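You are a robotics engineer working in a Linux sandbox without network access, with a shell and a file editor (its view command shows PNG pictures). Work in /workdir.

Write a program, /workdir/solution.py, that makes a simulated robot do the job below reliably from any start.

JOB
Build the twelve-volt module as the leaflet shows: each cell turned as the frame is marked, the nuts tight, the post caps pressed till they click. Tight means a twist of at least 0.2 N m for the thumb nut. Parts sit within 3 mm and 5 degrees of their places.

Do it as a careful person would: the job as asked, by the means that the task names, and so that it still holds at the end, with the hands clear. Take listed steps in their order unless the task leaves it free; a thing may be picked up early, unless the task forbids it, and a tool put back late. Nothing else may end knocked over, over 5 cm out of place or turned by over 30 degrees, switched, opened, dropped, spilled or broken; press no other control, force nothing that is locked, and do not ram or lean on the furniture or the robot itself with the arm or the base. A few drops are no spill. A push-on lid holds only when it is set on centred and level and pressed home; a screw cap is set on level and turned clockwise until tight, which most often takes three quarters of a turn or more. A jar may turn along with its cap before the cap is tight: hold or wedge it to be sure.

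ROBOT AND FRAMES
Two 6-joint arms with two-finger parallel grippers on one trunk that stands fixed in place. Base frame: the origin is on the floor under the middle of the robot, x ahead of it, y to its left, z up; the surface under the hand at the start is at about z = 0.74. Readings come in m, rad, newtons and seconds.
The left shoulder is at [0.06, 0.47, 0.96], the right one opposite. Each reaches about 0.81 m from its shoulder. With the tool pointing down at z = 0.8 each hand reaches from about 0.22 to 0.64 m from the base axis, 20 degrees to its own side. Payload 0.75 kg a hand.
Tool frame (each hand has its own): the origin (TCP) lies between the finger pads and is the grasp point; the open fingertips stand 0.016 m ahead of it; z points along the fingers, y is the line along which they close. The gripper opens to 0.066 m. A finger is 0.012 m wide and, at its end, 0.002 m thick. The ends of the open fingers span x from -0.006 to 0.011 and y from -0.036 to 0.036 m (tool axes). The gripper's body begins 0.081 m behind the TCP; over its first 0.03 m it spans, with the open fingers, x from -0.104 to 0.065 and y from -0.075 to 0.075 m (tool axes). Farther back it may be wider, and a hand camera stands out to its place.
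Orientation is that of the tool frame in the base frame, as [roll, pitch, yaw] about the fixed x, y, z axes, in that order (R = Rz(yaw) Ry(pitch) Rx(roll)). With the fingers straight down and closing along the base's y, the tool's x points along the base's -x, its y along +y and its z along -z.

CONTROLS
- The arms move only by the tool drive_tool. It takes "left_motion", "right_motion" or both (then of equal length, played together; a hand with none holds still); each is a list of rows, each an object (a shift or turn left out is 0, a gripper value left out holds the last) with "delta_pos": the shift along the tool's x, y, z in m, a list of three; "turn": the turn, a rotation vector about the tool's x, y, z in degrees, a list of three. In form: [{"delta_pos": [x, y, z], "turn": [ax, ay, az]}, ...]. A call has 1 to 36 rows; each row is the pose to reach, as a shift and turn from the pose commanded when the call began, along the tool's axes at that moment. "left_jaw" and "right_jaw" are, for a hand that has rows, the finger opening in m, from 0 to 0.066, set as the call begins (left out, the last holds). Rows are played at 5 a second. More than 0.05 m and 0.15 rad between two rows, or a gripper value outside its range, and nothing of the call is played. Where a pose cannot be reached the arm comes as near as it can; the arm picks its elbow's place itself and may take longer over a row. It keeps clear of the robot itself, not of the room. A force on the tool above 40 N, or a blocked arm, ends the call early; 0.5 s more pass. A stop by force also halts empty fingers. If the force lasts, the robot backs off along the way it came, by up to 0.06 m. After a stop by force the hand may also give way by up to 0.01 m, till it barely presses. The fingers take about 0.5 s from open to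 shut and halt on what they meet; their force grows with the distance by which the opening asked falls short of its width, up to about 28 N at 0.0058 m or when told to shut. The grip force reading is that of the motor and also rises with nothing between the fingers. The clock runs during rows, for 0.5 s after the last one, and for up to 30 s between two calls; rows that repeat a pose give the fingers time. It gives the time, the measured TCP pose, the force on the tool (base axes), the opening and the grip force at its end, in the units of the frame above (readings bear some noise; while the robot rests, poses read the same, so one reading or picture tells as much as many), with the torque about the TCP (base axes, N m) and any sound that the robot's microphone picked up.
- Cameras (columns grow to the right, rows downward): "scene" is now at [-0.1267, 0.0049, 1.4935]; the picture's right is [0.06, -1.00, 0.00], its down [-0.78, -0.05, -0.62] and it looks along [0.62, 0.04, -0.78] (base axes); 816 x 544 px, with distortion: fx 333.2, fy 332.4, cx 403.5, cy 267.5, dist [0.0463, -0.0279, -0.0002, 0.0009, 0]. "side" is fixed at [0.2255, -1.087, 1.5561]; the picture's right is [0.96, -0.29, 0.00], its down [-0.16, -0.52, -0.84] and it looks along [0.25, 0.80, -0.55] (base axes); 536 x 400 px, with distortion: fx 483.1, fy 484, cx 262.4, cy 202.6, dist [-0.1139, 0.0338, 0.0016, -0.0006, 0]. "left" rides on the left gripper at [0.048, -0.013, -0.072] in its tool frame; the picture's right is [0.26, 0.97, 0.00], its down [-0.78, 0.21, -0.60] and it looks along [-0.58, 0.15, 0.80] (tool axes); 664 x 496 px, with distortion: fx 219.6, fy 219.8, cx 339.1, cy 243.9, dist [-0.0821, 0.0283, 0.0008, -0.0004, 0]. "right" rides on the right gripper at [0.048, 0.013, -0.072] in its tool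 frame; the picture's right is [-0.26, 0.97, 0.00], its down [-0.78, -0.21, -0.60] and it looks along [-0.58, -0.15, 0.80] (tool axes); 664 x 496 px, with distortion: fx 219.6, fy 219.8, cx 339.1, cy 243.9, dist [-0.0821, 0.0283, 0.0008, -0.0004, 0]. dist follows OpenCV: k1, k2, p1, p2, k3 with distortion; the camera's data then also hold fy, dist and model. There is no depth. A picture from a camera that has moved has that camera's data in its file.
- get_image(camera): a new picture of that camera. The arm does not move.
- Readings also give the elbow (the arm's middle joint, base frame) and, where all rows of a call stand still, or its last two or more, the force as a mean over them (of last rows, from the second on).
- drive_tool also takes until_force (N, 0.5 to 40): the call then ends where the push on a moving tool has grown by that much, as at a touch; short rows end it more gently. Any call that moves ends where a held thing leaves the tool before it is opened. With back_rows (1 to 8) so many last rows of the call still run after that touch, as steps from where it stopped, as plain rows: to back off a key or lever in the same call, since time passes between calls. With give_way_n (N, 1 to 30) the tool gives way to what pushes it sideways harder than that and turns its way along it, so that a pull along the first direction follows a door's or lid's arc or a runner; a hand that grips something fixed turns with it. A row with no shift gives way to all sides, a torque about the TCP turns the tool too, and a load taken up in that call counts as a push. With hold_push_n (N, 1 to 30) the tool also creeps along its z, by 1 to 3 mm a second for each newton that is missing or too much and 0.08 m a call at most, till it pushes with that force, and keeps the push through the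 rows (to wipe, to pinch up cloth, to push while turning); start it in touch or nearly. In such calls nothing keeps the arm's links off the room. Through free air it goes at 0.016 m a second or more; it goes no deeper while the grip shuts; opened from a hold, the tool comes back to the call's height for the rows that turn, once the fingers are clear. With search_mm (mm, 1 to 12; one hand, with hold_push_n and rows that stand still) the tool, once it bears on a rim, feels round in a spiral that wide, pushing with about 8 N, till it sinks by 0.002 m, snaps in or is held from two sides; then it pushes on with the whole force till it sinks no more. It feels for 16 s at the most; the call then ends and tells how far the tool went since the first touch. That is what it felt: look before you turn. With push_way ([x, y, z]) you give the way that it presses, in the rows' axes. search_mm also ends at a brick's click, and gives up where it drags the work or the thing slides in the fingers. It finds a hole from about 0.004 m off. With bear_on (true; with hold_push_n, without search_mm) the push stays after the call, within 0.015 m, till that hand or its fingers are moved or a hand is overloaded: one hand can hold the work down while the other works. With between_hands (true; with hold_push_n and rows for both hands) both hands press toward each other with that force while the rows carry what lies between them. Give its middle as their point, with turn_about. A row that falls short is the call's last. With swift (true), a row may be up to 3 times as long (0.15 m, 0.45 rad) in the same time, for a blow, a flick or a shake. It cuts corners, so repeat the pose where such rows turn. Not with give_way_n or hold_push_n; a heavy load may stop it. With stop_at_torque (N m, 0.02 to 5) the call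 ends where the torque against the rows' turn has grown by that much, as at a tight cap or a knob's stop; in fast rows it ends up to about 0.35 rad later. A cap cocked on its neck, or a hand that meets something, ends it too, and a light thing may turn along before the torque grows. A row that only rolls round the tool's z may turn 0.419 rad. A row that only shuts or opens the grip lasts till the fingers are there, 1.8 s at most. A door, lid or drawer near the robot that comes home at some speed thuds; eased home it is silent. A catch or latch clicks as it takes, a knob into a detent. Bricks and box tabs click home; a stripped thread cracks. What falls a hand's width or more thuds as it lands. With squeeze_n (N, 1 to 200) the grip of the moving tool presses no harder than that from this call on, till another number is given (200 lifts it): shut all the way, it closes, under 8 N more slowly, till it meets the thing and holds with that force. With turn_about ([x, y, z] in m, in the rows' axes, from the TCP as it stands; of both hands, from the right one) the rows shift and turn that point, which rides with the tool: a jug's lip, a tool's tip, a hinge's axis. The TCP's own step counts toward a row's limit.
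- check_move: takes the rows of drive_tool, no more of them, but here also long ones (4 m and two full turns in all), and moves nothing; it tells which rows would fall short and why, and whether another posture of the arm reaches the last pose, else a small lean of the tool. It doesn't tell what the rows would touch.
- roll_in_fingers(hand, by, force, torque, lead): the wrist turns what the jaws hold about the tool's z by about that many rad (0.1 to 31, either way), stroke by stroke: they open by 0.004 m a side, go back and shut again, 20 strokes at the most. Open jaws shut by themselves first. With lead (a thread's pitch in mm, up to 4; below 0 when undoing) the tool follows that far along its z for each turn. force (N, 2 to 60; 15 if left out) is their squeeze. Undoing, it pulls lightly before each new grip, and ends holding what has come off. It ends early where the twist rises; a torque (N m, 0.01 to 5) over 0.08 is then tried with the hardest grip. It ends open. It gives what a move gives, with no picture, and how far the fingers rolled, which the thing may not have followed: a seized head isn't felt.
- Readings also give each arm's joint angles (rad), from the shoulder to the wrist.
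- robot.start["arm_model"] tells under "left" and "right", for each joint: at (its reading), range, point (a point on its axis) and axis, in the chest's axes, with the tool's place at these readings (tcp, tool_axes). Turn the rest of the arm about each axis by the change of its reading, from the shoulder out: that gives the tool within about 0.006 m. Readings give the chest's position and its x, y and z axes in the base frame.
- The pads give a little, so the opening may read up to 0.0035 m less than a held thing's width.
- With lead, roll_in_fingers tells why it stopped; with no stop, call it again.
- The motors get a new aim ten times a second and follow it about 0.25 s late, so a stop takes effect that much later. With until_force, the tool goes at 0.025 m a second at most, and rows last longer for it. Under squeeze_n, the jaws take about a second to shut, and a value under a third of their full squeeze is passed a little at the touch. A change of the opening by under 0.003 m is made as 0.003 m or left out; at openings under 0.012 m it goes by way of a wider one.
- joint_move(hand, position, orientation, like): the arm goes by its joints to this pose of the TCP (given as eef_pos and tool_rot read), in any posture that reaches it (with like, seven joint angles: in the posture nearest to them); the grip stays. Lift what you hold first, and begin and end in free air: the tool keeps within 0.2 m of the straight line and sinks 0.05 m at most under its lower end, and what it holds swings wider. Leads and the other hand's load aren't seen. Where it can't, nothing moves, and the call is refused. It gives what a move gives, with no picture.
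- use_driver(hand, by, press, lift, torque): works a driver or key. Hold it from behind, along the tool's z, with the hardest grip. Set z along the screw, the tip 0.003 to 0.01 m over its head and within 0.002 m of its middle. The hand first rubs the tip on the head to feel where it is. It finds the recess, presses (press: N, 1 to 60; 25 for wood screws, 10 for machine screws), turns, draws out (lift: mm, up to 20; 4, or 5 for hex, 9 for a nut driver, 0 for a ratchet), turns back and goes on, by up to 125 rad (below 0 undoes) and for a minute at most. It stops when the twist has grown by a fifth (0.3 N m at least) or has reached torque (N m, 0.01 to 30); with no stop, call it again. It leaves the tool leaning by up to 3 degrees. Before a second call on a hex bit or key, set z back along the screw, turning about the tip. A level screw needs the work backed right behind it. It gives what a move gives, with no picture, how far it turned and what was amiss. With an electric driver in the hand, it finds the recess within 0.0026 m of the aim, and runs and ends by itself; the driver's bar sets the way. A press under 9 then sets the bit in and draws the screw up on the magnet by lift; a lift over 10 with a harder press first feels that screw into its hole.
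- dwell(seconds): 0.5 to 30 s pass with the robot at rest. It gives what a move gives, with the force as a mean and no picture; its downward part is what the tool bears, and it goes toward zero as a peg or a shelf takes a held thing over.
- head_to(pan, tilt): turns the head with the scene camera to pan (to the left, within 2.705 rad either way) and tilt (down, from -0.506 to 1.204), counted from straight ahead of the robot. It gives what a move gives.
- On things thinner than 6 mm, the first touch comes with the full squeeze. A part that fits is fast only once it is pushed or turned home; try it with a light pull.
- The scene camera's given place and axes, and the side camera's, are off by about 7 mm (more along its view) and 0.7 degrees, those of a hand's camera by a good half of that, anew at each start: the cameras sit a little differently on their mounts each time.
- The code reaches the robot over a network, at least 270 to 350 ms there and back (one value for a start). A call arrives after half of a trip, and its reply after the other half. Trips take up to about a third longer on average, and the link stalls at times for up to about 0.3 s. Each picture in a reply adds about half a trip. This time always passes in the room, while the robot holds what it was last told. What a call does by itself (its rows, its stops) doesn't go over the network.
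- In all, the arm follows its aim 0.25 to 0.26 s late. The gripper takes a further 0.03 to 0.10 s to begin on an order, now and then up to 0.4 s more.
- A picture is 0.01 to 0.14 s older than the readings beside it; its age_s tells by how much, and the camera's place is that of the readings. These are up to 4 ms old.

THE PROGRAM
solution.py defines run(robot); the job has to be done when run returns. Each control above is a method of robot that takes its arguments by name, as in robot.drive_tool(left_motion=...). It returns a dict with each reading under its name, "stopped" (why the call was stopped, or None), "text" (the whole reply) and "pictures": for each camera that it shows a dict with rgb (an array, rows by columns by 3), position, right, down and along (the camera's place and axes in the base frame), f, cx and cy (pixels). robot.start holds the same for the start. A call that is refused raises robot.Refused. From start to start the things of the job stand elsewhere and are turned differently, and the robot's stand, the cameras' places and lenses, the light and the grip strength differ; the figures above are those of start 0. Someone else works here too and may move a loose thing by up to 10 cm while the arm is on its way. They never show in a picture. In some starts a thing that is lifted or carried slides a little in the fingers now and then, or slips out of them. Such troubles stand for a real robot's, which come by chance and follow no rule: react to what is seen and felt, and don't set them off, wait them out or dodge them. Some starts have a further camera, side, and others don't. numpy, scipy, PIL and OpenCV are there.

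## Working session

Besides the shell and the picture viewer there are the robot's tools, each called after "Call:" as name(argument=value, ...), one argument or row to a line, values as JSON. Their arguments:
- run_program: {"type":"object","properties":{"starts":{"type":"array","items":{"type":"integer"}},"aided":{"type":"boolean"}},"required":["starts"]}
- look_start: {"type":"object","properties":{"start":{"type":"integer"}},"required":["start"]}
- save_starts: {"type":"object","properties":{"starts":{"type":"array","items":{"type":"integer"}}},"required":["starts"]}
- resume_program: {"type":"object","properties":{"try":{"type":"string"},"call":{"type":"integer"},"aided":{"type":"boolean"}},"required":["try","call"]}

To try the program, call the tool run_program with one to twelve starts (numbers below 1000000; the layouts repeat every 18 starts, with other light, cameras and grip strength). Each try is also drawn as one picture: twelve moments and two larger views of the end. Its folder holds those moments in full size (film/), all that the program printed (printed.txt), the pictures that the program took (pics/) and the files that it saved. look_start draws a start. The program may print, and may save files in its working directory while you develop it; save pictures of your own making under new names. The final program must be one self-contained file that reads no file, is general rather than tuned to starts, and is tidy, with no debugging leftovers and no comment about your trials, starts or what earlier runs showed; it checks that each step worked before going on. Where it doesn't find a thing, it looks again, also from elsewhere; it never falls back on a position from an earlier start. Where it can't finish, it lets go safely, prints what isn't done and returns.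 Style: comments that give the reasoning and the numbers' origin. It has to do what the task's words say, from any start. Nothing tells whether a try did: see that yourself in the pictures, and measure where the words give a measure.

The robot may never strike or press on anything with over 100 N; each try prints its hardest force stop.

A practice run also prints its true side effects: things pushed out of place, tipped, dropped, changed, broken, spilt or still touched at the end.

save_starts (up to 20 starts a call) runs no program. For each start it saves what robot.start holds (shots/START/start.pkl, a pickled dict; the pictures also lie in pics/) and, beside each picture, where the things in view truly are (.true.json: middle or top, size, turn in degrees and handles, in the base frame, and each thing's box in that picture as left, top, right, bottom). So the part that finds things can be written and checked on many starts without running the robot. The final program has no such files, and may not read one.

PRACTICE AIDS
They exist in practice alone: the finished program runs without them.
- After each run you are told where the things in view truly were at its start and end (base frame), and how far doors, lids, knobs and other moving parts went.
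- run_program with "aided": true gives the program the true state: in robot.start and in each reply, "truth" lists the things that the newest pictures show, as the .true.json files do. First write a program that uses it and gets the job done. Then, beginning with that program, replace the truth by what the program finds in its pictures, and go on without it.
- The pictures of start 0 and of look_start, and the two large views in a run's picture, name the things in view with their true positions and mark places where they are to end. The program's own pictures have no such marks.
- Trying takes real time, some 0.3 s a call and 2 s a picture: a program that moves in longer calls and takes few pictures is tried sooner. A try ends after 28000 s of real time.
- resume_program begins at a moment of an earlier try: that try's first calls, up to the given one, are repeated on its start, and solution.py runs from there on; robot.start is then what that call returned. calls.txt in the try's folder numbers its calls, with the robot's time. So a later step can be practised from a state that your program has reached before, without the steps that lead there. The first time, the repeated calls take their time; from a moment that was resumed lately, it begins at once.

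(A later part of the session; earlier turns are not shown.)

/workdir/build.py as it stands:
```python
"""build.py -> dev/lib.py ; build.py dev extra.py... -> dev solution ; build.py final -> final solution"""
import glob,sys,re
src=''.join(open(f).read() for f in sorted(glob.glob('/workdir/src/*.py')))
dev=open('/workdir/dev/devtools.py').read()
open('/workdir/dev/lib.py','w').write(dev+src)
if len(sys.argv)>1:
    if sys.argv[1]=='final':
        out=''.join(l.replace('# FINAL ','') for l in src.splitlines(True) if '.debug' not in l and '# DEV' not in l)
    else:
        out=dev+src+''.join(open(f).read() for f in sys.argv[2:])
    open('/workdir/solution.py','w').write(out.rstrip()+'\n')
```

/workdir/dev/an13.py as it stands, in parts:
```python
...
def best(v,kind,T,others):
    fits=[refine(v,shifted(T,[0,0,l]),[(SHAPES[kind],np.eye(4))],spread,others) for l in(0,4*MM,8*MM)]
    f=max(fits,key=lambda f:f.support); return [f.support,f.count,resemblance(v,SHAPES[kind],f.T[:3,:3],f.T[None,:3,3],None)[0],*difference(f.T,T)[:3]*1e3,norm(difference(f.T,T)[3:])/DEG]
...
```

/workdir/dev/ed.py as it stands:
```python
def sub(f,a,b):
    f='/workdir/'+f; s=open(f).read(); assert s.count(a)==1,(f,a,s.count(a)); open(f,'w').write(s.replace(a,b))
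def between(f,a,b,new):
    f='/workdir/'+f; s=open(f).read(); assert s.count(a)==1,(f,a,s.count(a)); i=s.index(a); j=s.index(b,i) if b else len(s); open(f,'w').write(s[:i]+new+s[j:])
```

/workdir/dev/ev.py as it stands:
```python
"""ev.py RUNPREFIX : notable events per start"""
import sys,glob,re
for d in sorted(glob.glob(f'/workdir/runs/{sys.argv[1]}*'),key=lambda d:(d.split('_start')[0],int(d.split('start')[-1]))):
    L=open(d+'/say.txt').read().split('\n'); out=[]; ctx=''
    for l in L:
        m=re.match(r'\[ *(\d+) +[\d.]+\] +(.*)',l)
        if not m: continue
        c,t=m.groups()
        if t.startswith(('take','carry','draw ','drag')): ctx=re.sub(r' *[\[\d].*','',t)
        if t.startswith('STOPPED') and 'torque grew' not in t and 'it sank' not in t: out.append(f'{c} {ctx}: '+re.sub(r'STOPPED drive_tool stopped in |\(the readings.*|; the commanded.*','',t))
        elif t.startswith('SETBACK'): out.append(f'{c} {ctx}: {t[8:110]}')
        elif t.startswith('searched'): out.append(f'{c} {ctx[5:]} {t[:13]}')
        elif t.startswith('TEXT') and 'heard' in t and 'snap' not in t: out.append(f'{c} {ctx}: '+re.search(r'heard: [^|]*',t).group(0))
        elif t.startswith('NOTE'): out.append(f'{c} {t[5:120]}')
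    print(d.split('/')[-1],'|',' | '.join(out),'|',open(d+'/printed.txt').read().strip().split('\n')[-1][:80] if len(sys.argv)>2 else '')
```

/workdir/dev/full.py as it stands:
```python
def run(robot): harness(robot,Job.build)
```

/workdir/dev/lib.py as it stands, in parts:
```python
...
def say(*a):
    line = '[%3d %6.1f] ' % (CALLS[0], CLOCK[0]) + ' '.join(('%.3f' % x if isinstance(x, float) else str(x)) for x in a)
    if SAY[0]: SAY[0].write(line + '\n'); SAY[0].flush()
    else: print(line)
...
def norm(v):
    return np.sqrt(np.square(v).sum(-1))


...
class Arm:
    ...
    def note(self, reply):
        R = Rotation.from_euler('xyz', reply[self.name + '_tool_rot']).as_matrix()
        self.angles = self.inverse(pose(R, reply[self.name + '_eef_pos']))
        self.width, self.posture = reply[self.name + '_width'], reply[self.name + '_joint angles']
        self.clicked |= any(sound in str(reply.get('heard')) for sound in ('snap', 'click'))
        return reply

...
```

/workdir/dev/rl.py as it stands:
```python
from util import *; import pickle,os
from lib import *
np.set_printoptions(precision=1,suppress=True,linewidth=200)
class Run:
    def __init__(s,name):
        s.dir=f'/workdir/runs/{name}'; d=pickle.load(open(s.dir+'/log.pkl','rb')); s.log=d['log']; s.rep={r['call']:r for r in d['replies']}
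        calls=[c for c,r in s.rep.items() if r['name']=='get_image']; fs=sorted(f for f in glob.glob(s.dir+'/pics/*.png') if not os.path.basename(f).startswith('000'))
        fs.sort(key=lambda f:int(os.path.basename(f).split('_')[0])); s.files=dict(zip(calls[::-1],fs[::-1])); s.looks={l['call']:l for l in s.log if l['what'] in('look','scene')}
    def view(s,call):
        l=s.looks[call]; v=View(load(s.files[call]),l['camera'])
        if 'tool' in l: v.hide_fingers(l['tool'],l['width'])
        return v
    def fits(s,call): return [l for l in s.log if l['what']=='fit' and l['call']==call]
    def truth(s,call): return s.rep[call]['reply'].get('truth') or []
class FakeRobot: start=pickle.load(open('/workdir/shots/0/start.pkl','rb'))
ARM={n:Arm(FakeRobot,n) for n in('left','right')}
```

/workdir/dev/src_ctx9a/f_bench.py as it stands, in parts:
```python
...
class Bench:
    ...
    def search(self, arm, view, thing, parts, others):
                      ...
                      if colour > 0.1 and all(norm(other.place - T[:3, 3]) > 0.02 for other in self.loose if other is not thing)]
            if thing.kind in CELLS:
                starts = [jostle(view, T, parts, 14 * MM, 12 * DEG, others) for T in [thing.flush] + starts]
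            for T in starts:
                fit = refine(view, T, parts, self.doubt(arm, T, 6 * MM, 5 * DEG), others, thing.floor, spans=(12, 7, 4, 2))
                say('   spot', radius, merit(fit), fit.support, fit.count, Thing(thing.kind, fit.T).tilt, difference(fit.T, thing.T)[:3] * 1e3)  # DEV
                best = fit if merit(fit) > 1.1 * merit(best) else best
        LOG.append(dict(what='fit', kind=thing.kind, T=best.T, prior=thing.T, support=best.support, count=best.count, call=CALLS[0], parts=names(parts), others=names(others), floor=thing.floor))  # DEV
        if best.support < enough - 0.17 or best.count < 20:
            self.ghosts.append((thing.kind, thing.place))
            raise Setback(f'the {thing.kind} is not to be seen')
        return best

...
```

```bash
cd /workdir/dev; sed -n '/^\[ *49[0-9] /,/^\[ *53[0-9] /p' ../runs/034_start14/say.txt | grep -v "learn\|focus\|spot \|regrip\|turn " | cut -c1-130 | head -30; echo; sed -n '/^\[ *77[0-9] /,/^\[ *800 /p' ../runs/034_start14/say.txt | grep -v "learn\|focus\|spot \|regrip\|turn " | cut -c1-130 | head -14; cat > /tmp/q.py <<'E'
from rl import *
R=Run('034_start14')
for c in (500,508,790):
    cs=[k for k in sorted(R.rep) if k<=c and R.truth(k)][-1]
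    print(cs,[(np.array(t['centre'])*1e3).astype(int).tolist() for t in R.truth(cs) if 'nut' in t['name']])
E
PYTHONPATH=$PYTHONPATH:. python3 /tmp/q.py | head
```

```text
[494  991.5]    direct nut 1.000 50 [ 3.17 -2.09 -2.05  0.01  0.06  0.02]
[496  993.8]    direct nut 1.000 51 [ 0.02  0.03  1.04 -0.02  0.26 -0.01]
[497  995.9]    at grasp nut [ 0.02 -1.22  1.34 -0.16  0.1   0.09]
[498  997.3]    shut 0.023 33.000
[500 1000.8]    held nut 1.000 34 [-0.44 -0.21  0.17  0.02  1.72  0.  ]
[501 1002.8]    set down nut [-0.2  -0.99 -2.5   0.08  0.14 -0.32]
[503 1005.9] take nut [319.8  -20.99 740.01]
[506 1014.7]    direct nut 0.938 48 [ 0.27  2.03  0.26 -0.04  0.15  0.01]
[508 1016.9]    direct nut 0.000 48 [-0.86  1.07 -1.15  0.03 -0.19 -0.  ]
[508 1016.9] SETBACK Moved('the nut is not what or not as it seemed')
[508 1016.9] CHECKPOINT setback 9
[508 1016.9] carry nut right 0 [ 558.77 -208.91  744.01] -> [320.   -20.   740.01]
[511 1031.2]    direct nut 1.000 50 [ 3.42 -1.77 -1.47  0.01  0.06  0.02]
[513 1033.4]    direct nut 0.962 52 [-0.04 -0.1   0.78 -0.    0.28 -0.01]
[514 1035.4]    at grasp nut [ 0.1   0.91  0.02  0.04 -0.07  0.2 ]
[515 1036.9]    shut 0.023 33.000
[517 1041.4]    held nut 1.000 36 [-0.97 -0.19  0.49  0.17  1.75 -0.02]
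[518 1043.4]    set down nut [-0.16 -0.77 -2.4  -0.29  0.05 -0.2 ]
[520 1046.7] take nut [319.84 -20.77 740.01]
[523 1055.7]    direct nut 0.938 48 [0.42 1.96 0.05 0.07 0.06 0.  ]
[525 1057.9]    direct nut 0.900 50 [-0.19 -0.08  0.22  0.08  0.17  0.01]
[527 1061.4]    at grasp nut [-0.03  0.09  0.87 -0.3   0.15 -0.05]
[528 1062.9]    shut 0.024 33.000
[530 1068.4]    direct frame 0.756 622 [-0.15 -0.42  1.31  0.02  0.19  0.36]

[775 1567.5] STOPPED drive_tool stopped in row 5 (left hand): the torque grew by the amount asked; the commanded pose is now the m
[775 1567.5] TEXT drive_tool stopped in row 5 (left hand): the torque grew by the amount asked; the commanded pose is now the meas
[785 1579.1]    tight 0.040 17 37.801
[788 1582.4]    direct frame 0.626 513 [-0.52 -1.46 -0.96 -0.04  0.   -0.24]
[788 1582.4]    inspect nut 0.763 38 [-0.3   0.19  2.66 -1.06  0.72  0.  ] 0.630
[788 1582.4] CHECKPOINT step 12
[788 1582.4] carry nut left 250 [258.71  23.07 749.86] -> [360.   580.   752.15]
[790 1587.7]    direct nut 0.429 49 [ 2.16  1.26  1.59  0.09 -0.06 -3.44]
[790 1587.7] SETBACK Moved('the nut is not what or not as it seemed')
[790 1587.7] CHECKPOINT setback 12
[790 1587.7] carry nut left 15 [ 316.17 -105.08  741.58] -> [380.   540.   740.01]
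[792 1595.8]    direct nut 0.868 53 [-0.7  -0.86 -0.98 -0.    0.1  -0.  ]
[794 1598.0]    direct nut 0.833 54 [-0.24 -0.12 -0.19  0.13 -0.09 -0.01]
[795 1600.0]    at grasp nut [ 0.08 -0.33 -0.28 -0.06 -0.13 -0.24]
500 [[451, 223, 846], [325, -22, 772], [525, -269, 753], [451, 177, 846], [567, -211, 753], [576, -260, 753]]
508 [[451, 223, 846], [322, -108, 749], [525, -269, 753], [451, 177, 846], [567, -211, 753], [576, -260, 753]]
790 [[451, 223, 846], [322, -108, 749], [386, 133, 846], [450, 177, 846], [386, 178, 846], [450, 132, 846]]
```

```bash
cd /workdir/dev; python3 - <<'E'
from ed import *
f='src/f_bench.py'
sub(f,"""        if best.support < enough - 0.17 or best.count < 20:
""","""        # Where it was expected, it may be partly hidden. Elsewhere, some clutter always fits a little.
        if best.support < enough - 0.17 * (norm(best.T[:3, 3] - thing.place) < 0.02) or best.count < 20:
""")
E
cat > /tmp/q.py <<'E'
from rl import *
import re
seen=set()
for d in sorted(glob.glob('/workdir/runs/0[23]*')):
    run=os.path.basename(d)
    if not os.path.exists(d+'/say.txt'): continue
    ctx='';t0=0;ev=[]
    for l in open(d+'/say.txt'):
        m=re.match(r'\[ *(\d+) +([\d.]+)\] +(.*)',l)
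        if not m: continue
        c,t,s=int(m[1]),float(m[2]),m[3]
        if s.startswith(('take','carry','draw ','drag','swing')): ctx=re.sub(r' *[\[\d].*','',s)
        if s.startswith('shut'): t0=t; c0=c
        if s.startswith('STOPPED') and 'held thing left' in s: ev.append((c,ctx,t-t0,c0,'left' if 'left hand' in s else 'right'))
    if ev:
        R=Run(run)
        for c,ctx,dt,c0,n in ev:
            k=(run.split('_')[1],ctx)
            if k in seen: continue
            seen.add(k)
            p0,p1=(np.array(R.rep[x]['reply'][n+'_eef_pos'])*1e3 for x in (c0,c))
            print(run,c,ctx,'dt %.1f'%dt,p0.astype(int),p1.astype(int))
E
PYTHONPATH=$PYTHONPATH:. python3 /tmp/q.py 2>&1 | head -30
```

```text
023_start1 268 take link dt 2.8 [320 -21 757] [319 -22 893]
023_start10 208 take red-post cell dt 3.5 [543 268 820] [545 267 890]
023_start4 283 carry link right dt 2.7 [ 648 -403  760] [ 637 -389  805]
023_start4 313 take link dt 2.9 [322 -21 760] [321 -22 893]
023_start7 83 carry cell left dt 2.8 [450 369 822] [452 368 874]
024_start10 298 carry link right dt 4.6 [ 716 -485  763] [ 628 -382  804]
024_start10 327 take link dt 2.6 [322 -14 758] [325 -10 878]
025_start25 147 take cell dt 3.5 [570 467 821] [573 466 914]
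025_start28 201 take cell dt 2.8 [536 303 823] [538 302 872]
025_start28 653 take nut dt 22.1 [319 -10 761] [356 157 900]
025_start37 246 take link dt 2.6 [320 -21 756] [320 -21 869]
025_start7 233 take link dt 2.4 [321  -7 758] [321  -8 860]
029_start25 175 swing black-post cell left dt 3.5 [581 231 769] [583 265 828]
034_start11 77 carry black-post cell left dt 2.5 [513 271 821] [516 271 860]
034_start11 268 take link dt 2.6 [320 -14 763] [320 -14 896]
034_start17 102 carry red-post cell left dt 4.1 [514 224 821] [518 224 931]
034_start17 196 take cell dt 2.6 [373 462 822] [375 462 861]
034_start9 286 carry link right dt 4.6 [ 733 -421  768] [ 649 -340  826]
037_start9 81 carry red-post cell left dt 13.6 [499 186 818] [397 484 852]
```

```bash
cd /workdir/dev; sed -n '/^\[ *7[4-9] /,/^\[ *90 /p' ../runs/037_start9/say.txt | grep -v "learn\|focus\|spot \|seen" | cut -c1-200 | head -14; sed -n '/^\[ *64[3-9] /,/^\[ *660 /p' ../runs/025_start28/say.txt | grep -v "learn\|focus\|spot \|seen" | cut -c1-160 | tail -12
```

```text
[ 75  175.9]    direct red-post cell 0.982 164 [-1.02  0.34 -0.15  0.11  0.34  0.16]
[ 77  177.9]    direct red-post cell 0.969 162 [ 0.15  0.05 -0.16 -0.02 -0.1  -0.04]
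[ 78  179.9]    at grasp red-post cell [ 0.06 -0.59 -0.91 -0.05 -0.23 -0.13]
[ 79  181.6]    shut 0.034 30.500
[ 81  195.2] STOPPED drive_tool stopped in row 23 (left hand): the held thing left the tool; the commanded pose is now the measured one
[ 81  195.2] TEXT drive_tool stopped in row 23 (left hand): the held thing left the tool; the commanded pose is now the measured one
[ 81  195.2] SETBACK Setback('the left arm stopped: stopped in row 23 (left hand): the held thing left the tool; the commanded pose is now the measured one')
[ 81  195.2] CHECKPOINT setback 0
[ 88  204.7] slide [595.8  -36.23 740.  ] -> [405. 160. 740.] 28 []
[ 88  204.7] drag right 45 [405.   75.9 740. ]
[ 92  218.2]    direct frame 0.768 371 [0.12 0.16 0.45 0.15 0.06 0.23]
[ 94  220.4]    direct frame 0.641 306 [ 0.06  0.46  0.4  -0.29  0.32 -0.59]
[ 95  222.8]    at grasp frame [-0.26  0.78  1.46  0.33  0.15 -0.12]
[ 96  224.3]    shut 0.011 31.400
[829 1644.5]    held nut 0.667 36 [ 0.23  0.   -0.27 -0.07  0.32  0.04]
[829 1644.5]    line up [ 1.36 -2.43  4.67 -0.18 -0.49 -0.2 ]
[830 1646.8] CHECKPOINT lined 10
[831 1648.4]    in 23.397 [-2.7, 4.4, 29.4] 0.023
[832 1665.5] TEXT drive_tool the left tool went since the first touch: [-0.0077, 0.0005, -0.0005]
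[832 1665.5]    searched 22.623
[833 1665.5]    held nut 0.722 36 [ 0.08  0.2  -0.18 -0.21  1.5   0.08]
[833 1665.5]    seated nut [-5.41 -3.64 22.89] 1.495
[833 1665.5] SETBACK Moved('the nut does not go down on its seat')
[833 1665.5] CHECKPOINT setback 10
[837 1673.7]    held nut 1.000 36 [-0.03 -0.07  0.12  0.11  0.08 -0.05]
[838 1676.0]    set down nut [ 1.65  1.59  1.2   0.22 -0.37  0.47]
```

```bash
cd /workdir; python3 build.py dev dev/main1.py dev/full.py; python3 build.py; cp -r src dev/src_ctx10a
```

```text
(no output)
```

Call:
run_program(
  starts=[20,21,23,24,26,27,29,30,49,52,55,58],
  aided=true,
)

```text
start 20: the program ran to its end; ended at 1945 s after 941 calls; force stops 0; side effects: none; picture: runs/038_start20/film.png
truly, at the start (base frame, m): module frame middle [0.564, -0.086, 0.762], turned -100.0 degrees; red-post cell middle [0.638, 0.117, 0.793], turned -77.0 degrees; two-stud cell middle [0.487, 0.13, 0.79], turned 54.0 degrees; two-stud cell middle [0.53, 0.215, 0.79], turned -83.0 degrees; black-post cell middle [0.735, 0.224, 0.793], turned -92.0 degrees; sleeved copper link middle [0.73, -0.357, 0.747], turned -67.0 degrees; sleeved copper link middle [0.456, -0.373, 0.747], turned -88.0 degrees; sleeved copper link middle [0.624, -0.498, 0.747], turned -72.0 degrees; thumb nut middle [0.534, -0.271, 0.753], turned -87.0 degrees; thumb nut middle [0.537, -0.321, 0.753], turned -87.0 degrees; thumb nut middle [0.539, -0.371, 0.753], turned -87.0 degrees; thumb nut middle [0.586, -0.268, 0.753], turned -87.0 degrees; thumb nut middle [0.589, -0.318, 0.753], turned -87.0 degrees; thumb nut middle [0.591, -0.368, 0.753], turned -87.0 degrees; red post cap middle [0.404, -0.054, 0.753], turned -64.0 degrees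; black post cap middle [0.388, -0.145, 0.753], turned -83.0 degrees
truly, at the end (base frame, m): module frame middle [0.41, 0.176, 0.762], turned -107.0 degrees; red-post cell middle [0.436, 0.239, 0.802], turned -107.0 degrees; two-stud cell middle [0.41, 0.152, 0.799], turned -107.0 degrees; two-stud cell middle [0.424, 0.196, 0.799], turned 73.0 degrees; black-post cell middle [0.398, 0.108, 0.802], turned 73.0 degrees; sleeved copper link middle [0.387, 0.183, 0.842], turned 73.0 degrees; sleeved copper link middle [0.46, 0.208, 0.842], turned -108.0 degrees; sleeved copper link middle [0.435, 0.12, 0.842], turned 73.0 degrees; thumb nut middle [0.467, 0.23, 0.846], turned -99.0 degrees; thumb nut middle [0.393, 0.205, 0.846], turned -162.0 degrees; thumb nut middle [0.441, 0.142, 0.846], turned -102.0 degrees; thumb nut middle [0.454, 0.186, 0.846], turned -101.0 degrees; thumb nut middle [0.38, 0.161, 0.846], turned -107.0 degrees; thumb nut middle [0.429, 0.099, 0.846], turned -113.0 degrees; red post cap middle [0.405, 0.248, 0.848], turned -18.0 degrees; black post cap middle [0.367, 0.117, 0.848], turned -106.0 degrees
The module is built.
ended well at 1944.4 941

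start 21: the program ran to its end; ended at 1739 s after 843 calls; force stops 0; side effects: none; picture: runs/038_start21/film.png
truly, at the start (base frame, m): module frame middle [0.519, 0.04, 0.762], turned -90.0 degrees; red-post cell middle [0.684, 0.122, 0.793], turned -81.0 degrees; two-stud cell middle [0.52, 0.276, 0.79], turned 72.0 degrees; two-stud cell middle [0.643, 0.348, 0.79], turned -127.0 degrees; black-post cell middle [0.623, 0.479, 0.793], turned -68.0 degrees; sleeved copper link middle [0.713, -0.28, 0.747], turned -68.0 degrees; sleeved copper link middle [0.641, -0.26, 0.747], turned -85.0 degrees; sleeved copper link middle [0.613, -0.363, 0.747], turned -76.0 degrees; thumb nut middle [0.462, -0.17, 0.753], turned -71.0 degrees; thumb nut middle [0.478, -0.218, 0.753], turned -71.0 degrees; thumb nut middle [0.494, -0.265, 0.753], turned -71.0 degrees; thumb nut middle [0.511, -0.154, 0.753], turned -71.0 degrees; thumb nut middle [0.527, -0.201, 0.753], turned -71.0 degrees; thumb nut middle [0.543, -0.248, 0.753], turned -71.0 degrees; red post cap middle [0.402, 0.094, 0.753], turned -92.0 degrees; black post cap middle [0.417, 0.004, 0.753], turned -88.0 degrees
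truly, at the end (base frame, m): module frame middle [0.376, 0.163, 0.762], turned -91.0 degrees; red-post cell middle [0.383, 0.232, 0.802], turned -91.0 degrees; two-stud cell middle [0.384, 0.186, 0.799], turned 89.0 degrees; two-stud cell middle [0.383, 0.14, 0.799], turned -91.0 degrees; black-post cell middle [0.382, 0.094, 0.802], turned 89.0 degrees; sleeved copper link middle [0.352, 0.163, 0.842], turned 88.0 degrees; sleeved copper link middle [0.416, 0.209, 0.842], turned 88.0 degrees; sleeved copper link middle [0.415, 0.116, 0.842], turned -90.0 degrees; thumb nut middle [0.415, 0.232, 0.846], turned -132.0 degrees; thumb nut middle [0.352, 0.186, 0.846], turned -153.0 degrees; thumb nut middle [0.415, 0.139, 0.846], turned -137.0 degrees; thumb nut middle [0.416, 0.185, 0.846], turned -138.0 degrees; thumb nut middle [0.351, 0.141, 0.846], turned 163.0 degrees; thumb nut middle [0.414, 0.093, 0.846], turned -127.0 degrees; red post cap middle [0.351, 0.233, 0.848], turned -130.0 degrees; black post cap middle [0.35, 0.094, 0.848], turned -75.0 degrees
The module is built.
ended well at 1739.0 843

start 23: the program ran to its end; ended at 1729 s after 849 calls; force stops 0; side effects: none; picture: runs/038_start23/film.png
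truly, at the start (base frame, m): module frame middle [0.554, 0.14, 0.762], turned -105.0 degrees; red-post cell middle [0.54, 0.314, 0.793], turned -85.0 degrees; two-stud cell middle [0.587, 0.389, 0.79], turned 108.0 degrees; two-stud cell middle [0.646, 0.472, 0.79], turned -88.0 degrees; black-post cell middle [0.485, 0.485, 0.793], turned -93.0 degrees; sleeved copper link middle [0.627, -0.154, 0.747], turned -72.0 degrees; sleeved copper link middle [0.636, -0.255, 0.747], turned -93.0 degrees; sleeved copper link middle [0.396, -0.178, 0.747], turned -52.0 degrees; thumb nut middle [0.495, -0.048, 0.753], turned -87.0 degrees; thumb nut middle [0.497, -0.098, 0.753], turned -87.0 degrees; thumb nut middle [0.5, -0.148, 0.753], turned -87.0 degrees; thumb nut middle [0.547, -0.046, 0.753], turned -87.0 degrees; thumb nut middle [0.549, -0.096, 0.753], turned -87.0 degrees; thumb nut middle [0.552, -0.146, 0.753], turned -87.0 degrees; red post cap middle [0.425, 0.022, 0.753], turned -78.0 degrees; black post cap middle [0.395, 0.158, 0.753], turned -64.0 degrees
truly, at the end (base frame, m): module frame middle [0.42, 0.169, 0.762], turned -104.0 degrees; red-post cell middle [0.443, 0.235, 0.802], turned -104.0 degrees; two-stud cell middle [0.432, 0.19, 0.799], turned 75.0 degrees; two-stud cell middle [0.421, 0.145, 0.799], turned -104.0 degrees; black-post cell middle [0.41, 0.1, 0.802], turned 76.0 degrees; sleeved copper link middle [0.397, 0.176, 0.842], turned -104.0 degrees; sleeved copper link middle [0.446, 0.114, 0.842], turned -103.0 degrees; sleeved copper link middle [0.469, 0.204, 0.842], turned 74.0 degrees; thumb nut middle [0.474, 0.227, 0.846], turned 111.0 degrees; thumb nut middle [0.401, 0.198, 0.846], turned -68.0 degrees; thumb nut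 middle [0.452, 0.137, 0.846], turned 175.0 degrees; thumb nut middle [0.463, 0.182, 0.846], turned -18.0 degrees; thumb nut middle [0.39, 0.153, 0.846], turned 142.0 degrees; thumb nut middle [0.441, 0.092, 0.846], turned -124.0 degrees; red post cap middle [0.412, 0.243, 0.848], turned -149.0 degrees; black post cap middle [0.379, 0.107, 0.848], turned -96.0 degrees
The module is built.
ended well at 1728.6 849

start 24: the program ran to its end; ended at 1764 s after 871 calls; force stops 0; side effects: none; picture: runs/038_start24/film.png
truly, at the start (base frame, m): module frame middle [0.541, -0.035, 0.762], turned -81.0 degrees; red-post cell middle [0.62, 0.14, 0.793], turned -74.0 degrees; two-stud cell middle [0.494, 0.24, 0.79], turned 112.0 degrees; two-stud cell middle [0.641, 0.274, 0.79], turned -81.0 degrees; black-post cell middle [0.59, 0.338, 0.793], turned -86.0 degrees; sleeved copper link middle [0.69, -0.328, 0.747], turned -121.0 degrees; sleeved copper link middle [0.436, -0.393, 0.747], turned -84.0 degrees; sleeved copper link middle [0.536, -0.433, 0.747], turned -109.0 degrees; thumb nut middle [0.517, -0.22, 0.753], turned -96.0 degrees; thumb nut middle [0.512, -0.27, 0.753], turned -96.0 degrees; thumb nut middle [0.507, -0.32, 0.753], turned -96.0 degrees; thumb nut middle [0.568, -0.226, 0.753], turned -96.0 degrees; thumb nut middle [0.563, -0.275, 0.753], turned -96.0 degrees; thumb nut middle [0.558, -0.325, 0.753], turned -96.0 degrees; red post cap middle [0.371, 0.072, 0.753], turned -74.0 degrees; black post cap middle [0.331, 0.02, 0.753], turned -52.0 degrees
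truly, at the end (base frame, m): module frame middle [0.342, 0.174, 0.762], turned -85.0 degrees; red-post cell middle [0.343, 0.244, 0.802], turned -85.0 degrees; two-stud cell middle [0.347, 0.198, 0.799], turned 94.0 degrees; two-stud cell middle [0.351, 0.152, 0.799], turned -86.0 degrees; black-post cell middle [0.356, 0.107, 0.802], turned 95.0 degrees; sleeved copper link middle [0.318, 0.172, 0.842], turned -85.0 degrees; sleeved copper link middle [0.377, 0.223, 0.842], turned 93.0 degrees; sleeved copper link middle [0.385, 0.132, 0.842], turned 94.0 degrees; thumb nut middle [0.375, 0.247, 0.846], turned -133.0 degrees; thumb nut middle [0.315, 0.196, 0.846], turned -167.0 degrees; thumb nut middle [0.383, 0.154, 0.846], turned -123.0 degrees; thumb nut middle [0.379, 0.2, 0.846], turned -133.0 degrees; thumb nut middle [0.319, 0.15, 0.846], turned -132.0 degrees; thumb nut middle [0.387, 0.11, 0.846], turned -112.0 degrees; red post cap middle [0.311, 0.242, 0.848], turned -88.0 degrees; black post cap middle [0.324, 0.104, 0.848], turned -85.0 degrees
The module is built.
ended well at 1764.0 871

start 26: the program ran to its end; ended at 1981 s after 998 calls; force stops 0; side effects: none; picture: runs/038_start26/film.png
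truly, at the start (base frame, m): module frame middle [0.524, -0.118, 0.762], turned -93.0 degrees; red-post cell middle [0.469, 0.097, 0.793], turned -114.0 degrees; two-stud cell middle [0.651, 0.152, 0.79], turned 83.0 degrees; two-stud cell middle [0.605, 0.234, 0.79], turned -81.0 degrees; black-post cell middle [0.475, 0.209, 0.793], turned -124.0 degrees; sleeved copper link middle [0.673, -0.538, 0.747], turned -99.0 degrees; sleeved copper link middle [0.616, -0.495, 0.747], turned -71.0 degrees; sleeved copper link middle [0.474, -0.548, 0.747], turned -86.0 degrees; thumb nut middle [0.433, -0.323, 0.753], turned -87.0 degrees; thumb nut middle [0.435, -0.373, 0.753], turned -87.0 degrees; thumb nut middle [0.438, -0.423, 0.753], turned -87.0 degrees; thumb nut middle [0.484, -0.321, 0.753], turned -87.0 degrees; thumb nut middle [0.487, -0.37, 0.753], turned -87.0 degrees; thumb nut middle [0.49, -0.42, 0.753], turned -87.0 degrees; red post cap middle [0.34, -0.078, 0.753], turned -83.0 degrees; black post cap middle [0.381, -0.04, 0.753], turned -101.0 degrees
truly, at the end (base frame, m): module frame middle [0.381, 0.165, 0.762], turned -95.0 degrees; red-post cell middle [0.394, 0.233, 0.802], turned -95.0 degrees; two-stud cell middle [0.385, 0.141, 0.799], turned -96.0 degrees; two-stud cell middle [0.389, 0.187, 0.799], turned 84.0 degrees; black-post cell middle [0.382, 0.096, 0.802], turned 85.0 degrees; sleeved copper link middle [0.415, 0.115, 0.842], turned -96.0 degrees; sleeved copper link middle [0.356, 0.167, 0.842], turned -96.0 degrees; sleeved copper link middle [0.423, 0.208, 0.842], turned -96.0 degrees; thumb nut middle [0.425, 0.23, 0.846], turned -132.0 degrees; thumb nut middle [0.358, 0.19, 0.846], turned -137.0 degrees; thumb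 nut middle [0.417, 0.138, 0.846], turned -135.0 degrees; thumb nut middle [0.421, 0.184, 0.846], turned -143.0 degrees; thumb nut middle [0.353, 0.144, 0.846], turned -131.0 degrees; thumb nut middle [0.414, 0.093, 0.846], turned 136.0 degrees; red post cap middle [0.362, 0.236, 0.848], turned -45.0 degrees; black post cap middle [0.35, 0.099, 0.848], turned -168.0 degrees
The module is built.
ended well at 1981.1 998

start 27: the program ran to its end; ended at 1809 s after 863 calls; force stops 0; side effects: none; picture: runs/038_start27/film.png
truly, at the start (base frame, m): module frame middle [0.596, -0.032, 0.762], turned -85.0 degrees; red-post cell middle [0.613, 0.153, 0.793], turned -122.0 degrees; two-stud cell middle [0.578, 0.249, 0.79], turned 99.0 degrees; two-stud cell middle [0.547, 0.324, 0.79], turned -73.0 degrees; black-post cell middle [0.697, 0.411, 0.793], turned -63.0 degrees; sleeved copper link middle [0.737, -0.429, 0.747], turned -108.0 degrees; sleeved copper link middle [0.683, -0.363, 0.747], turned -73.0 degrees; sleeved copper link middle [0.63, -0.417, 0.747], turned -102.0 degrees; thumb nut middle [0.475, -0.232, 0.753], turned -86.0 degrees; thumb nut middle [0.478, -0.282, 0.753], turned -86.0 degrees; thumb nut middle [0.481, -0.332, 0.753], turned -86.0 degrees; thumb nut middle [0.527, -0.229, 0.753], turned -86.0 degrees; thumb nut middle [0.53, -0.279, 0.753], turned -86.0 degrees; thumb nut middle [0.533, -0.329, 0.753], turned -86.0 degrees; red post cap middle [0.472, -0.063, 0.753], turned -61.0 degrees; black post cap middle [0.448, 0.034, 0.753], turned -64.0 degrees
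truly, at the end (base frame, m): module frame middle [0.39, 0.168, 0.762], turned -89.0 degrees; red-post cell middle [0.396, 0.237, 0.802], turned -90.0 degrees; two-stud cell middle [0.397, 0.145, 0.799], turned -90.0 degrees; two-stud cell middle [0.397, 0.191, 0.799], turned 90.0 degrees; black-post cell middle [0.397, 0.099, 0.802], turned 90.0 degrees; sleeved copper link middle [0.431, 0.122, 0.842], turned 90.0 degrees; sleeved copper link middle [0.429, 0.215, 0.842], turned -91.0 degrees; sleeved copper link middle [0.366, 0.167, 0.842], turned 91.0 degrees; thumb nut middle [0.428, 0.237, 0.846], turned -144.0 degrees; thumb nut middle [0.365, 0.191, 0.846], turned -157.0 degrees; thumb nut middle [0.429, 0.145, 0.846], turned -130.0 degrees; thumb nut middle [0.429, 0.191, 0.846], turned -141.0 degrees; thumb nut middle [0.365, 0.145, 0.846], turned -127.0 degrees; thumb nut middle [0.429, 0.099, 0.846], turned -132.0 degrees; red post cap middle [0.364, 0.236, 0.848], turned 8.0 degrees; black post cap middle [0.365, 0.099, 0.848], turned -66.0 degrees
The module is built.
ended well at 1809.0 863

start 29: the program ran to its end; ended at 1901 s after 918 calls; force stops 1, the hardest at 40 N; side effects: none; picture: runs/038_start29/film.png
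truly, at the start (base frame, m): module frame middle [0.568, -0.08, 0.762], turned -103.0 degrees; red-post cell middle [0.672, 0.111, 0.793], turned -110.0 degrees; two-stud cell middle [0.507, 0.165, 0.79], turned 100.0 degrees; two-stud cell middle [0.653, 0.27, 0.79], turned -69.0 degrees; black-post cell middle [0.513, 0.269, 0.793], turned -86.0 degrees; sleeved copper link middle [0.638, -0.496, 0.747], turned -85.0 degrees; sleeved copper link middle [0.461, -0.372, 0.747], turned -76.0 degrees; sleeved copper link middle [0.458, -0.503, 0.747], turned -106.0 degrees; thumb nut middle [0.58, -0.278, 0.753], turned -93.0 degrees; thumb nut middle [0.577, -0.328, 0.753], turned -93.0 degrees; thumb nut middle [0.573, -0.378, 0.753], turned -93.0 degrees; thumb nut middle [0.631, -0.281, 0.753], turned -93.0 degrees; thumb nut middle [0.628, -0.331, 0.753], turned -93.0 degrees; thumb nut middle [0.625, -0.381, 0.753], turned -93.0 degrees; red post cap middle [0.375, -0.078, 0.753], turned -106.0 degrees; black post cap middle [0.384, -0.019, 0.753], turned -120.0 degrees
truly, at the end (base frame, m): module frame middle [0.401, 0.175, 0.762], turned -106.0 degrees; red-post cell middle [0.425, 0.239, 0.802], turned -106.0 degrees; two-stud cell middle [0.413, 0.196, 0.799], turned 74.0 degrees; two-stud cell middle [0.402, 0.151, 0.799], turned -106.0 degrees; black-post cell middle [0.389, 0.107, 0.802], turned 74.0 degrees; sleeved copper link middle [0.426, 0.121, 0.842], turned 71.0 degrees; sleeved copper link middle [0.45, 0.208, 0.842], turned 72.0 degrees; sleeved copper link middle [0.377, 0.181, 0.842], turned -106.0 degrees; thumb nut middle [0.456, 0.231, 0.846], turned -136.0 degrees; thumb nut middle [0.382, 0.204, 0.846], turned -128.0 degrees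; thumb nut middle [0.433, 0.143, 0.846], turned -76.0 degrees; thumb nut middle [0.444, 0.187, 0.846], turned -131.0 degrees; thumb nut middle [0.371, 0.16, 0.846], turned -77.0 degrees; thumb nut middle [0.42, 0.098, 0.846], turned -96.0 degrees; red post cap middle [0.395, 0.248, 0.848], turned 131.0 degrees; black post cap middle [0.359, 0.115, 0.848], turned -167.0 degrees
The module is built.
ended well at 1900.8 918

start 30: the program ran to its end; ended at 1726 s after 843 calls; force stops 0; side effects: none; picture: runs/038_start30/film.png
truly, at the start (base frame, m): module frame middle [0.526, 0.031, 0.762], turned -87.0 degrees; red-post cell middle [0.554, 0.222, 0.793], turned -60.0 degrees; two-stud cell middle [0.682, 0.276, 0.79], turned 105.0 degrees; two-stud cell middle [0.583, 0.375, 0.79], turned -97.0 degrees; black-post cell middle [0.534, 0.488, 0.793], turned -75.0 degrees; sleeved copper link middle [0.693, -0.298, 0.747], turned -122.0 degrees; sleeved copper link middle [0.468, -0.413, 0.747], turned -106.0 degrees; sleeved copper link middle [0.395, -0.341, 0.747], turned -111.0 degrees; thumb nut middle [0.552, -0.149, 0.753], turned -109.0 degrees; thumb nut middle [0.536, -0.196, 0.753], turned -109.0 degrees; thumb nut middle [0.519, -0.244, 0.753], turned -109.0 degrees; thumb nut middle [0.601, -0.166, 0.753], turned -109.0 degrees; thumb nut middle [0.585, -0.213, 0.753], turned -109.0 degrees; thumb nut middle [0.569, -0.261, 0.753], turned -109.0 degrees; red post cap middle [0.367, 0.024, 0.753], turned -89.0 degrees; black post cap middle [0.418, 0.013, 0.753], turned -105.0 degrees
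truly, at the end (base frame, m): module frame middle [0.396, 0.166, 0.762], turned -87.0 degrees; red-post cell middle [0.399, 0.235, 0.802], turned -87.0 degrees; two-stud cell middle [0.405, 0.143, 0.799], turned -87.0 degrees; two-stud cell middle [0.402, 0.189, 0.799], turned 93.0 degrees; black-post cell middle [0.408, 0.098, 0.802], turned 93.0 degrees; sleeved copper link middle [0.438, 0.122, 0.842], turned -90.0 degrees; sleeved copper link middle [0.371, 0.164, 0.842], turned 92.0 degrees; sleeved copper link middle [0.432, 0.213, 0.842], turned 91.0 degrees; thumb nut middle [0.431, 0.237, 0.846], turned -120.0 degrees; thumb nut middle [0.434, 0.19, 0.846], turned -165.0 degrees; thumb nut middle [0.373, 0.141, 0.846], turned 167.0 degrees; thumb nut middle [0.37, 0.187, 0.846], turned 176.0 degrees; thumb nut middle [0.437, 0.144, 0.846], turned -121.0 degrees; thumb nut middle [0.44, 0.1, 0.846], turned -89.0 degrees; red post cap middle [0.367, 0.233, 0.848], turned -122.0 degrees; black post cap middle [0.376, 0.096, 0.848], turned -128.0 degrees
The module is built.
ended well at 1726.1 843

start 49: the program ran to its end; ended at 1787 s after 862 calls; force stops 0; side effects: none; picture: runs/038_start49/film.png
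truly, at the start (base frame, m): module frame middle [0.587, 0.084, 0.762], turned -87.0 degrees; red-post cell middle [0.613, 0.254, 0.793], turned -87.0 degrees; two-stud cell middle [0.587, 0.321, 0.79], turned 82.0 degrees; two-stud cell middle [0.67, 0.433, 0.79], turned -77.0 degrees; black-post cell middle [0.513, 0.493, 0.793], turned -64.0 degrees; sleeved copper link middle [0.654, -0.23, 0.747], turned -60.0 degrees; sleeved copper link middle [0.621, -0.334, 0.747], turned -80.0 degrees; sleeved copper link middle [0.475, -0.351, 0.747], turned -64.0 degrees; thumb nut middle [0.481, -0.094, 0.753], turned -100.0 degrees; thumb nut middle [0.472, -0.144, 0.753], turned -100.0 degrees; thumb nut middle [0.464, -0.193, 0.753], turned -100.0 degrees; thumb nut middle [0.532, -0.103, 0.753], turned -100.0 degrees; thumb nut middle [0.524, -0.152, 0.753], turned -100.0 degrees; thumb nut middle [0.515, -0.202, 0.753], turned -100.0 degrees; red post cap middle [0.389, -0.015, 0.753], turned -99.0 degrees; black post cap middle [0.458, 0.124, 0.753], turned -107.0 degrees
truly, at the end (base frame, m): module frame middle [0.426, 0.184, 0.762], turned -87.0 degrees; red-post cell middle [0.43, 0.254, 0.802], turned -88.0 degrees; two-stud cell middle [0.432, 0.208, 0.799], turned 92.0 degrees; two-stud cell middle [0.434, 0.162, 0.799], turned -88.0 degrees; black-post cell middle [0.437, 0.116, 0.802], turned 93.0 degrees; sleeved copper link middle [0.401, 0.184, 0.842], turned -89.0 degrees; sleeved copper link middle [0.467, 0.14, 0.842], turned -90.0 degrees; sleeved copper link middle [0.463, 0.232, 0.842], turned 92.0 degrees; thumb nut middle [0.462, 0.255, 0.846], turned 11.0 degrees; thumb nut middle [0.464, 0.209, 0.846], turned -108.0 degrees; thumb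 nut middle [0.402, 0.161, 0.846], turned -113.0 degrees; thumb nut middle [0.4, 0.207, 0.846], turned 90.0 degrees; thumb nut middle [0.466, 0.163, 0.846], turned -169.0 degrees; thumb nut middle [0.469, 0.118, 0.846], turned -152.0 degrees; red post cap middle [0.398, 0.253, 0.848], turned -115.0 degrees; black post cap middle [0.405, 0.115, 0.848], turned -141.0 degrees
The module is built.
ended well at 1787.0 862

start 52: the program ran to its end; ended at 1792 s after 869 calls; force stops 0; side effects: none; picture: runs/038_start52/film.png
truly, at the start (base frame, m): module frame middle [0.587, 0.023, 0.762], turned -90.0 degrees; red-post cell middle [0.504, 0.184, 0.793], turned -95.0 degrees; two-stud cell middle [0.613, 0.265, 0.79], turned 87.0 degrees; two-stud cell middle [0.63, 0.377, 0.79], turned -91.0 degrees; black-post cell middle [0.644, 0.48, 0.793], turned -60.0 degrees; sleeved copper link middle [0.678, -0.334, 0.747], turned -81.0 degrees; sleeved copper link middle [0.642, -0.246, 0.747], turned -94.0 degrees; sleeved copper link middle [0.422, -0.265, 0.747], turned -91.0 degrees; thumb nut middle [0.497, -0.173, 0.753], turned -86.0 degrees; thumb nut middle [0.5, -0.223, 0.753], turned -86.0 degrees; thumb nut middle [0.504, -0.273, 0.753], turned -86.0 degrees; thumb nut middle [0.549, -0.169, 0.753], turned -86.0 degrees; thumb nut middle [0.552, -0.219, 0.753], turned -86.0 degrees; thumb nut middle [0.556, -0.269, 0.753], turned -86.0 degrees; red post cap middle [0.466, 0.098, 0.753], turned -97.0 degrees; black post cap middle [0.418, -0.007, 0.753], turned -90.0 degrees
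truly, at the end (base frame, m): module frame middle [0.4, 0.165, 0.762], turned -89.0 degrees; red-post cell middle [0.406, 0.234, 0.802], turned -89.0 degrees; two-stud cell middle [0.408, 0.142, 0.799], turned -90.0 degrees; two-stud cell middle [0.407, 0.188, 0.799], turned 91.0 degrees; black-post cell middle [0.408, 0.096, 0.802], turned 90.0 degrees; sleeved copper link middle [0.44, 0.119, 0.842], turned -89.0 degrees; sleeved copper link middle [0.376, 0.164, 0.842], turned -91.0 degrees; sleeved copper link middle [0.438, 0.211, 0.842], turned 90.0 degrees; thumb nut middle [0.438, 0.234, 0.846], turned -36.0 degrees; thumb nut middle [0.375, 0.188, 0.846], turned -99.0 degrees; thumb nut middle [0.44, 0.143, 0.846], turned -147.0 degrees; thumb nut middle [0.439, 0.188, 0.846], turned -31.0 degrees; thumb nut middle [0.376, 0.142, 0.846], turned -62.0 degrees; thumb nut middle [0.44, 0.096, 0.846], turned -148.0 degrees; red post cap middle [0.374, 0.233, 0.848], turned -112.0 degrees; black post cap middle [0.376, 0.096, 0.848], turned -85.0 degrees
The module is built.
ended well at 1791.8 869

start 55: the program ran to its end; ended at 1812 s after 894 calls; force stops 0; side effects: none; picture: runs/038_start55/film.png
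truly, at the start (base frame, m): module frame middle [0.551, 0.003, 0.762], turned -91.0 degrees; red-post cell middle [0.565, 0.214, 0.793], turned -55.0 degrees; two-stud cell middle [0.584, 0.308, 0.79], turned 84.0 degrees; two-stud cell middle [0.62, 0.371, 0.79], turned -100.0 degrees; black-post cell middle [0.591, 0.453, 0.793], turned -91.0 degrees; sleeved copper link middle [0.656, -0.387, 0.747], turned -99.0 degrees; sleeved copper link middle [0.61, -0.242, 0.747], turned -90.0 degrees; sleeved copper link middle [0.417, -0.374, 0.747], turned -81.0 degrees; thumb nut middle [0.492, -0.172, 0.753], turned -97.0 degrees; thumb nut middle [0.486, -0.222, 0.753], turned -97.0 degrees; thumb nut middle [0.48, -0.272, 0.753], turned -97.0 degrees; thumb nut middle [0.543, -0.179, 0.753], turned -97.0 degrees; thumb nut middle [0.537, -0.228, 0.753], turned -97.0 degrees; thumb nut middle [0.531, -0.278, 0.753], turned -97.0 degrees; red post cap middle [0.424, 0.053, 0.753], turned -86.0 degrees; black post cap middle [0.387, -0.029, 0.753], turned -102.0 degrees
truly, at the end (base frame, m): module frame middle [0.382, 0.155, 0.762], turned -93.0 degrees; red-post cell middle [0.392, 0.224, 0.802], turned -93.0 degrees; two-stud cell middle [0.39, 0.178, 0.799], turned 87.0 degrees; two-stud cell middle [0.388, 0.132, 0.799], turned -93.0 degrees; black-post cell middle [0.386, 0.086, 0.802], turned 87.0 degrees; sleeved copper link middle [0.42, 0.106, 0.842], turned -94.0 degrees; sleeved copper link middle [0.423, 0.199, 0.842], turned -95.0 degrees; sleeved copper link middle [0.357, 0.155, 0.842], turned 85.0 degrees; thumb nut middle [0.424, 0.222, 0.846], turned -35.0 degrees; thumb nut middle [0.358, 0.179, 0.846], turned -37.0 degrees; thumb nut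 middle [0.42, 0.13, 0.846], turned -46.0 degrees; thumb nut middle [0.422, 0.176, 0.846], turned -35.0 degrees; thumb nut middle [0.356, 0.134, 0.846], turned -47.0 degrees; thumb nut middle [0.418, 0.084, 0.846], turned -163.0 degrees; red post cap middle [0.36, 0.226, 0.848], turned -118.0 degrees; black post cap middle [0.354, 0.088, 0.848], turned -90.0 degrees
The module is built.
ended well at 1811.7 894

start 58: the program ran to its end; ended at 1929 s after 968 calls; force stops 0; side effects: none; picture: runs/038_start58/film.png
truly, at the start (base frame, m): module frame middle [0.587, 0.039, 0.762], turned -76.0 degrees; red-post cell middle [0.667, 0.229, 0.793], turned -96.0 degrees; two-stud cell middle [0.579, 0.299, 0.79], turned 74.0 degrees; two-stud cell middle [0.736, 0.353, 0.79], turned -110.0 degrees; black-post cell middle [0.699, 0.424, 0.793], turned -93.0 degrees; sleeved copper link middle [0.648, -0.405, 0.747], turned -122.0 degrees; sleeved copper link middle [0.722, -0.307, 0.747], turned -102.0 degrees; sleeved copper link middle [0.445, -0.4, 0.747], turned -112.0 degrees; thumb nut middle [0.512, -0.178, 0.753], turned -63.0 degrees; thumb nut middle [0.534, -0.223, 0.753], turned -63.0 degrees; thumb nut middle [0.557, -0.268, 0.753], turned -63.0 degrees; thumb nut middle [0.558, -0.155, 0.753], turned -63.0 degrees; thumb nut middle [0.581, -0.2, 0.753], turned -63.0 degrees; thumb nut middle [0.603, -0.244, 0.753], turned -63.0 degrees; red post cap middle [0.454, 0.053, 0.753], turned -91.0 degrees; black post cap middle [0.408, 0.047, 0.753], turned -105.0 degrees
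truly, at the end (base frame, m): module frame middle [0.408, 0.174, 0.762], turned -75.0 degrees; red-post cell middle [0.397, 0.243, 0.802], turned -75.0 degrees; two-stud cell middle [0.409, 0.198, 0.799], turned 104.0 degrees; two-stud cell middle [0.421, 0.154, 0.799], turned -75.0 degrees; black-post cell middle [0.432, 0.109, 0.802], turned 104.0 degrees; sleeved copper link middle [0.458, 0.139, 0.842], turned -75.0 degrees; sleeved copper link middle [0.384, 0.168, 0.842], turned 103.0 degrees; sleeved copper link middle [0.433, 0.228, 0.842], turned -74.0 degrees; thumb nut middle [0.428, 0.251, 0.846], turned -63.0 degrees; thumb nut middle [0.378, 0.19, 0.846], turned -61.0 degrees; thumb nut middle [0.452, 0.162, 0.846], turned -58.0 degrees; thumb nut middle [0.44, 0.206, 0.846], turned -63.0 degrees; thumb nut middle [0.39, 0.146, 0.846], turned -52.0 degrees; thumb nut middle [0.463, 0.117, 0.846], turned -64.0 degrees; red post cap middle [0.366, 0.235, 0.848], turned -120.0 degrees; black post cap middle [0.401, 0.101, 0.848], turned -113.0 degrees
The module is built.
ended well at 1928.7 968
```

```bash
cd /workdir/dev; python3 ev.py 038 | cut -c1-520
```

```text
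038_start20 | 51 carry black cap left: Moved('the black cap is not what or not as it seemed') | 54 carry black cap right: Moved('the black cap is not what or not as it seemed') | 
038_start21 | 189 carry link right: Moved('the link stands elsewhere') | 
038_start23 | 246 take link: row 6 (left hand): the held thing left the tool | 246 take link: Setback('the left arm stopped: stopped in row 6 (left hand): the held thing left the tool; the command | 
038_start24 |  | 
038_start26 | 307 take link: row 7 (left hand): the held thing left the tool | 307 take link: heard: thud  | 307 take link: Setback('the left arm stopped: stopped in row 7 (left hand): the held thing left the tool; the command | 318 take link: Moved('the link is not what or not as it seemed') | 
038_start27 |  | 
038_start29 | 127 drag right: row 26 (right hand): the force on the tool passed its limit at 40 N  | 
038_start30 |  | 
038_start49 | 467 take nut: Moved('the nut stands elsewhere') | 
038_start52 | 66 carry red-post cell left: row 17 (left hand): the held thing left the tool | 66 carry red-post cell left: Setback('the left arm stopped: stopped in row 17 (left hand): the held thing left the tool; the comman | 
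038_start55 | 72 drag left: Moved('the frame stands elsewhere') | 
038_start58 | 225 carry link right: Setback('the link is not to be seen') | 257 take link: Setback('the frame is not to be seen') | 
```

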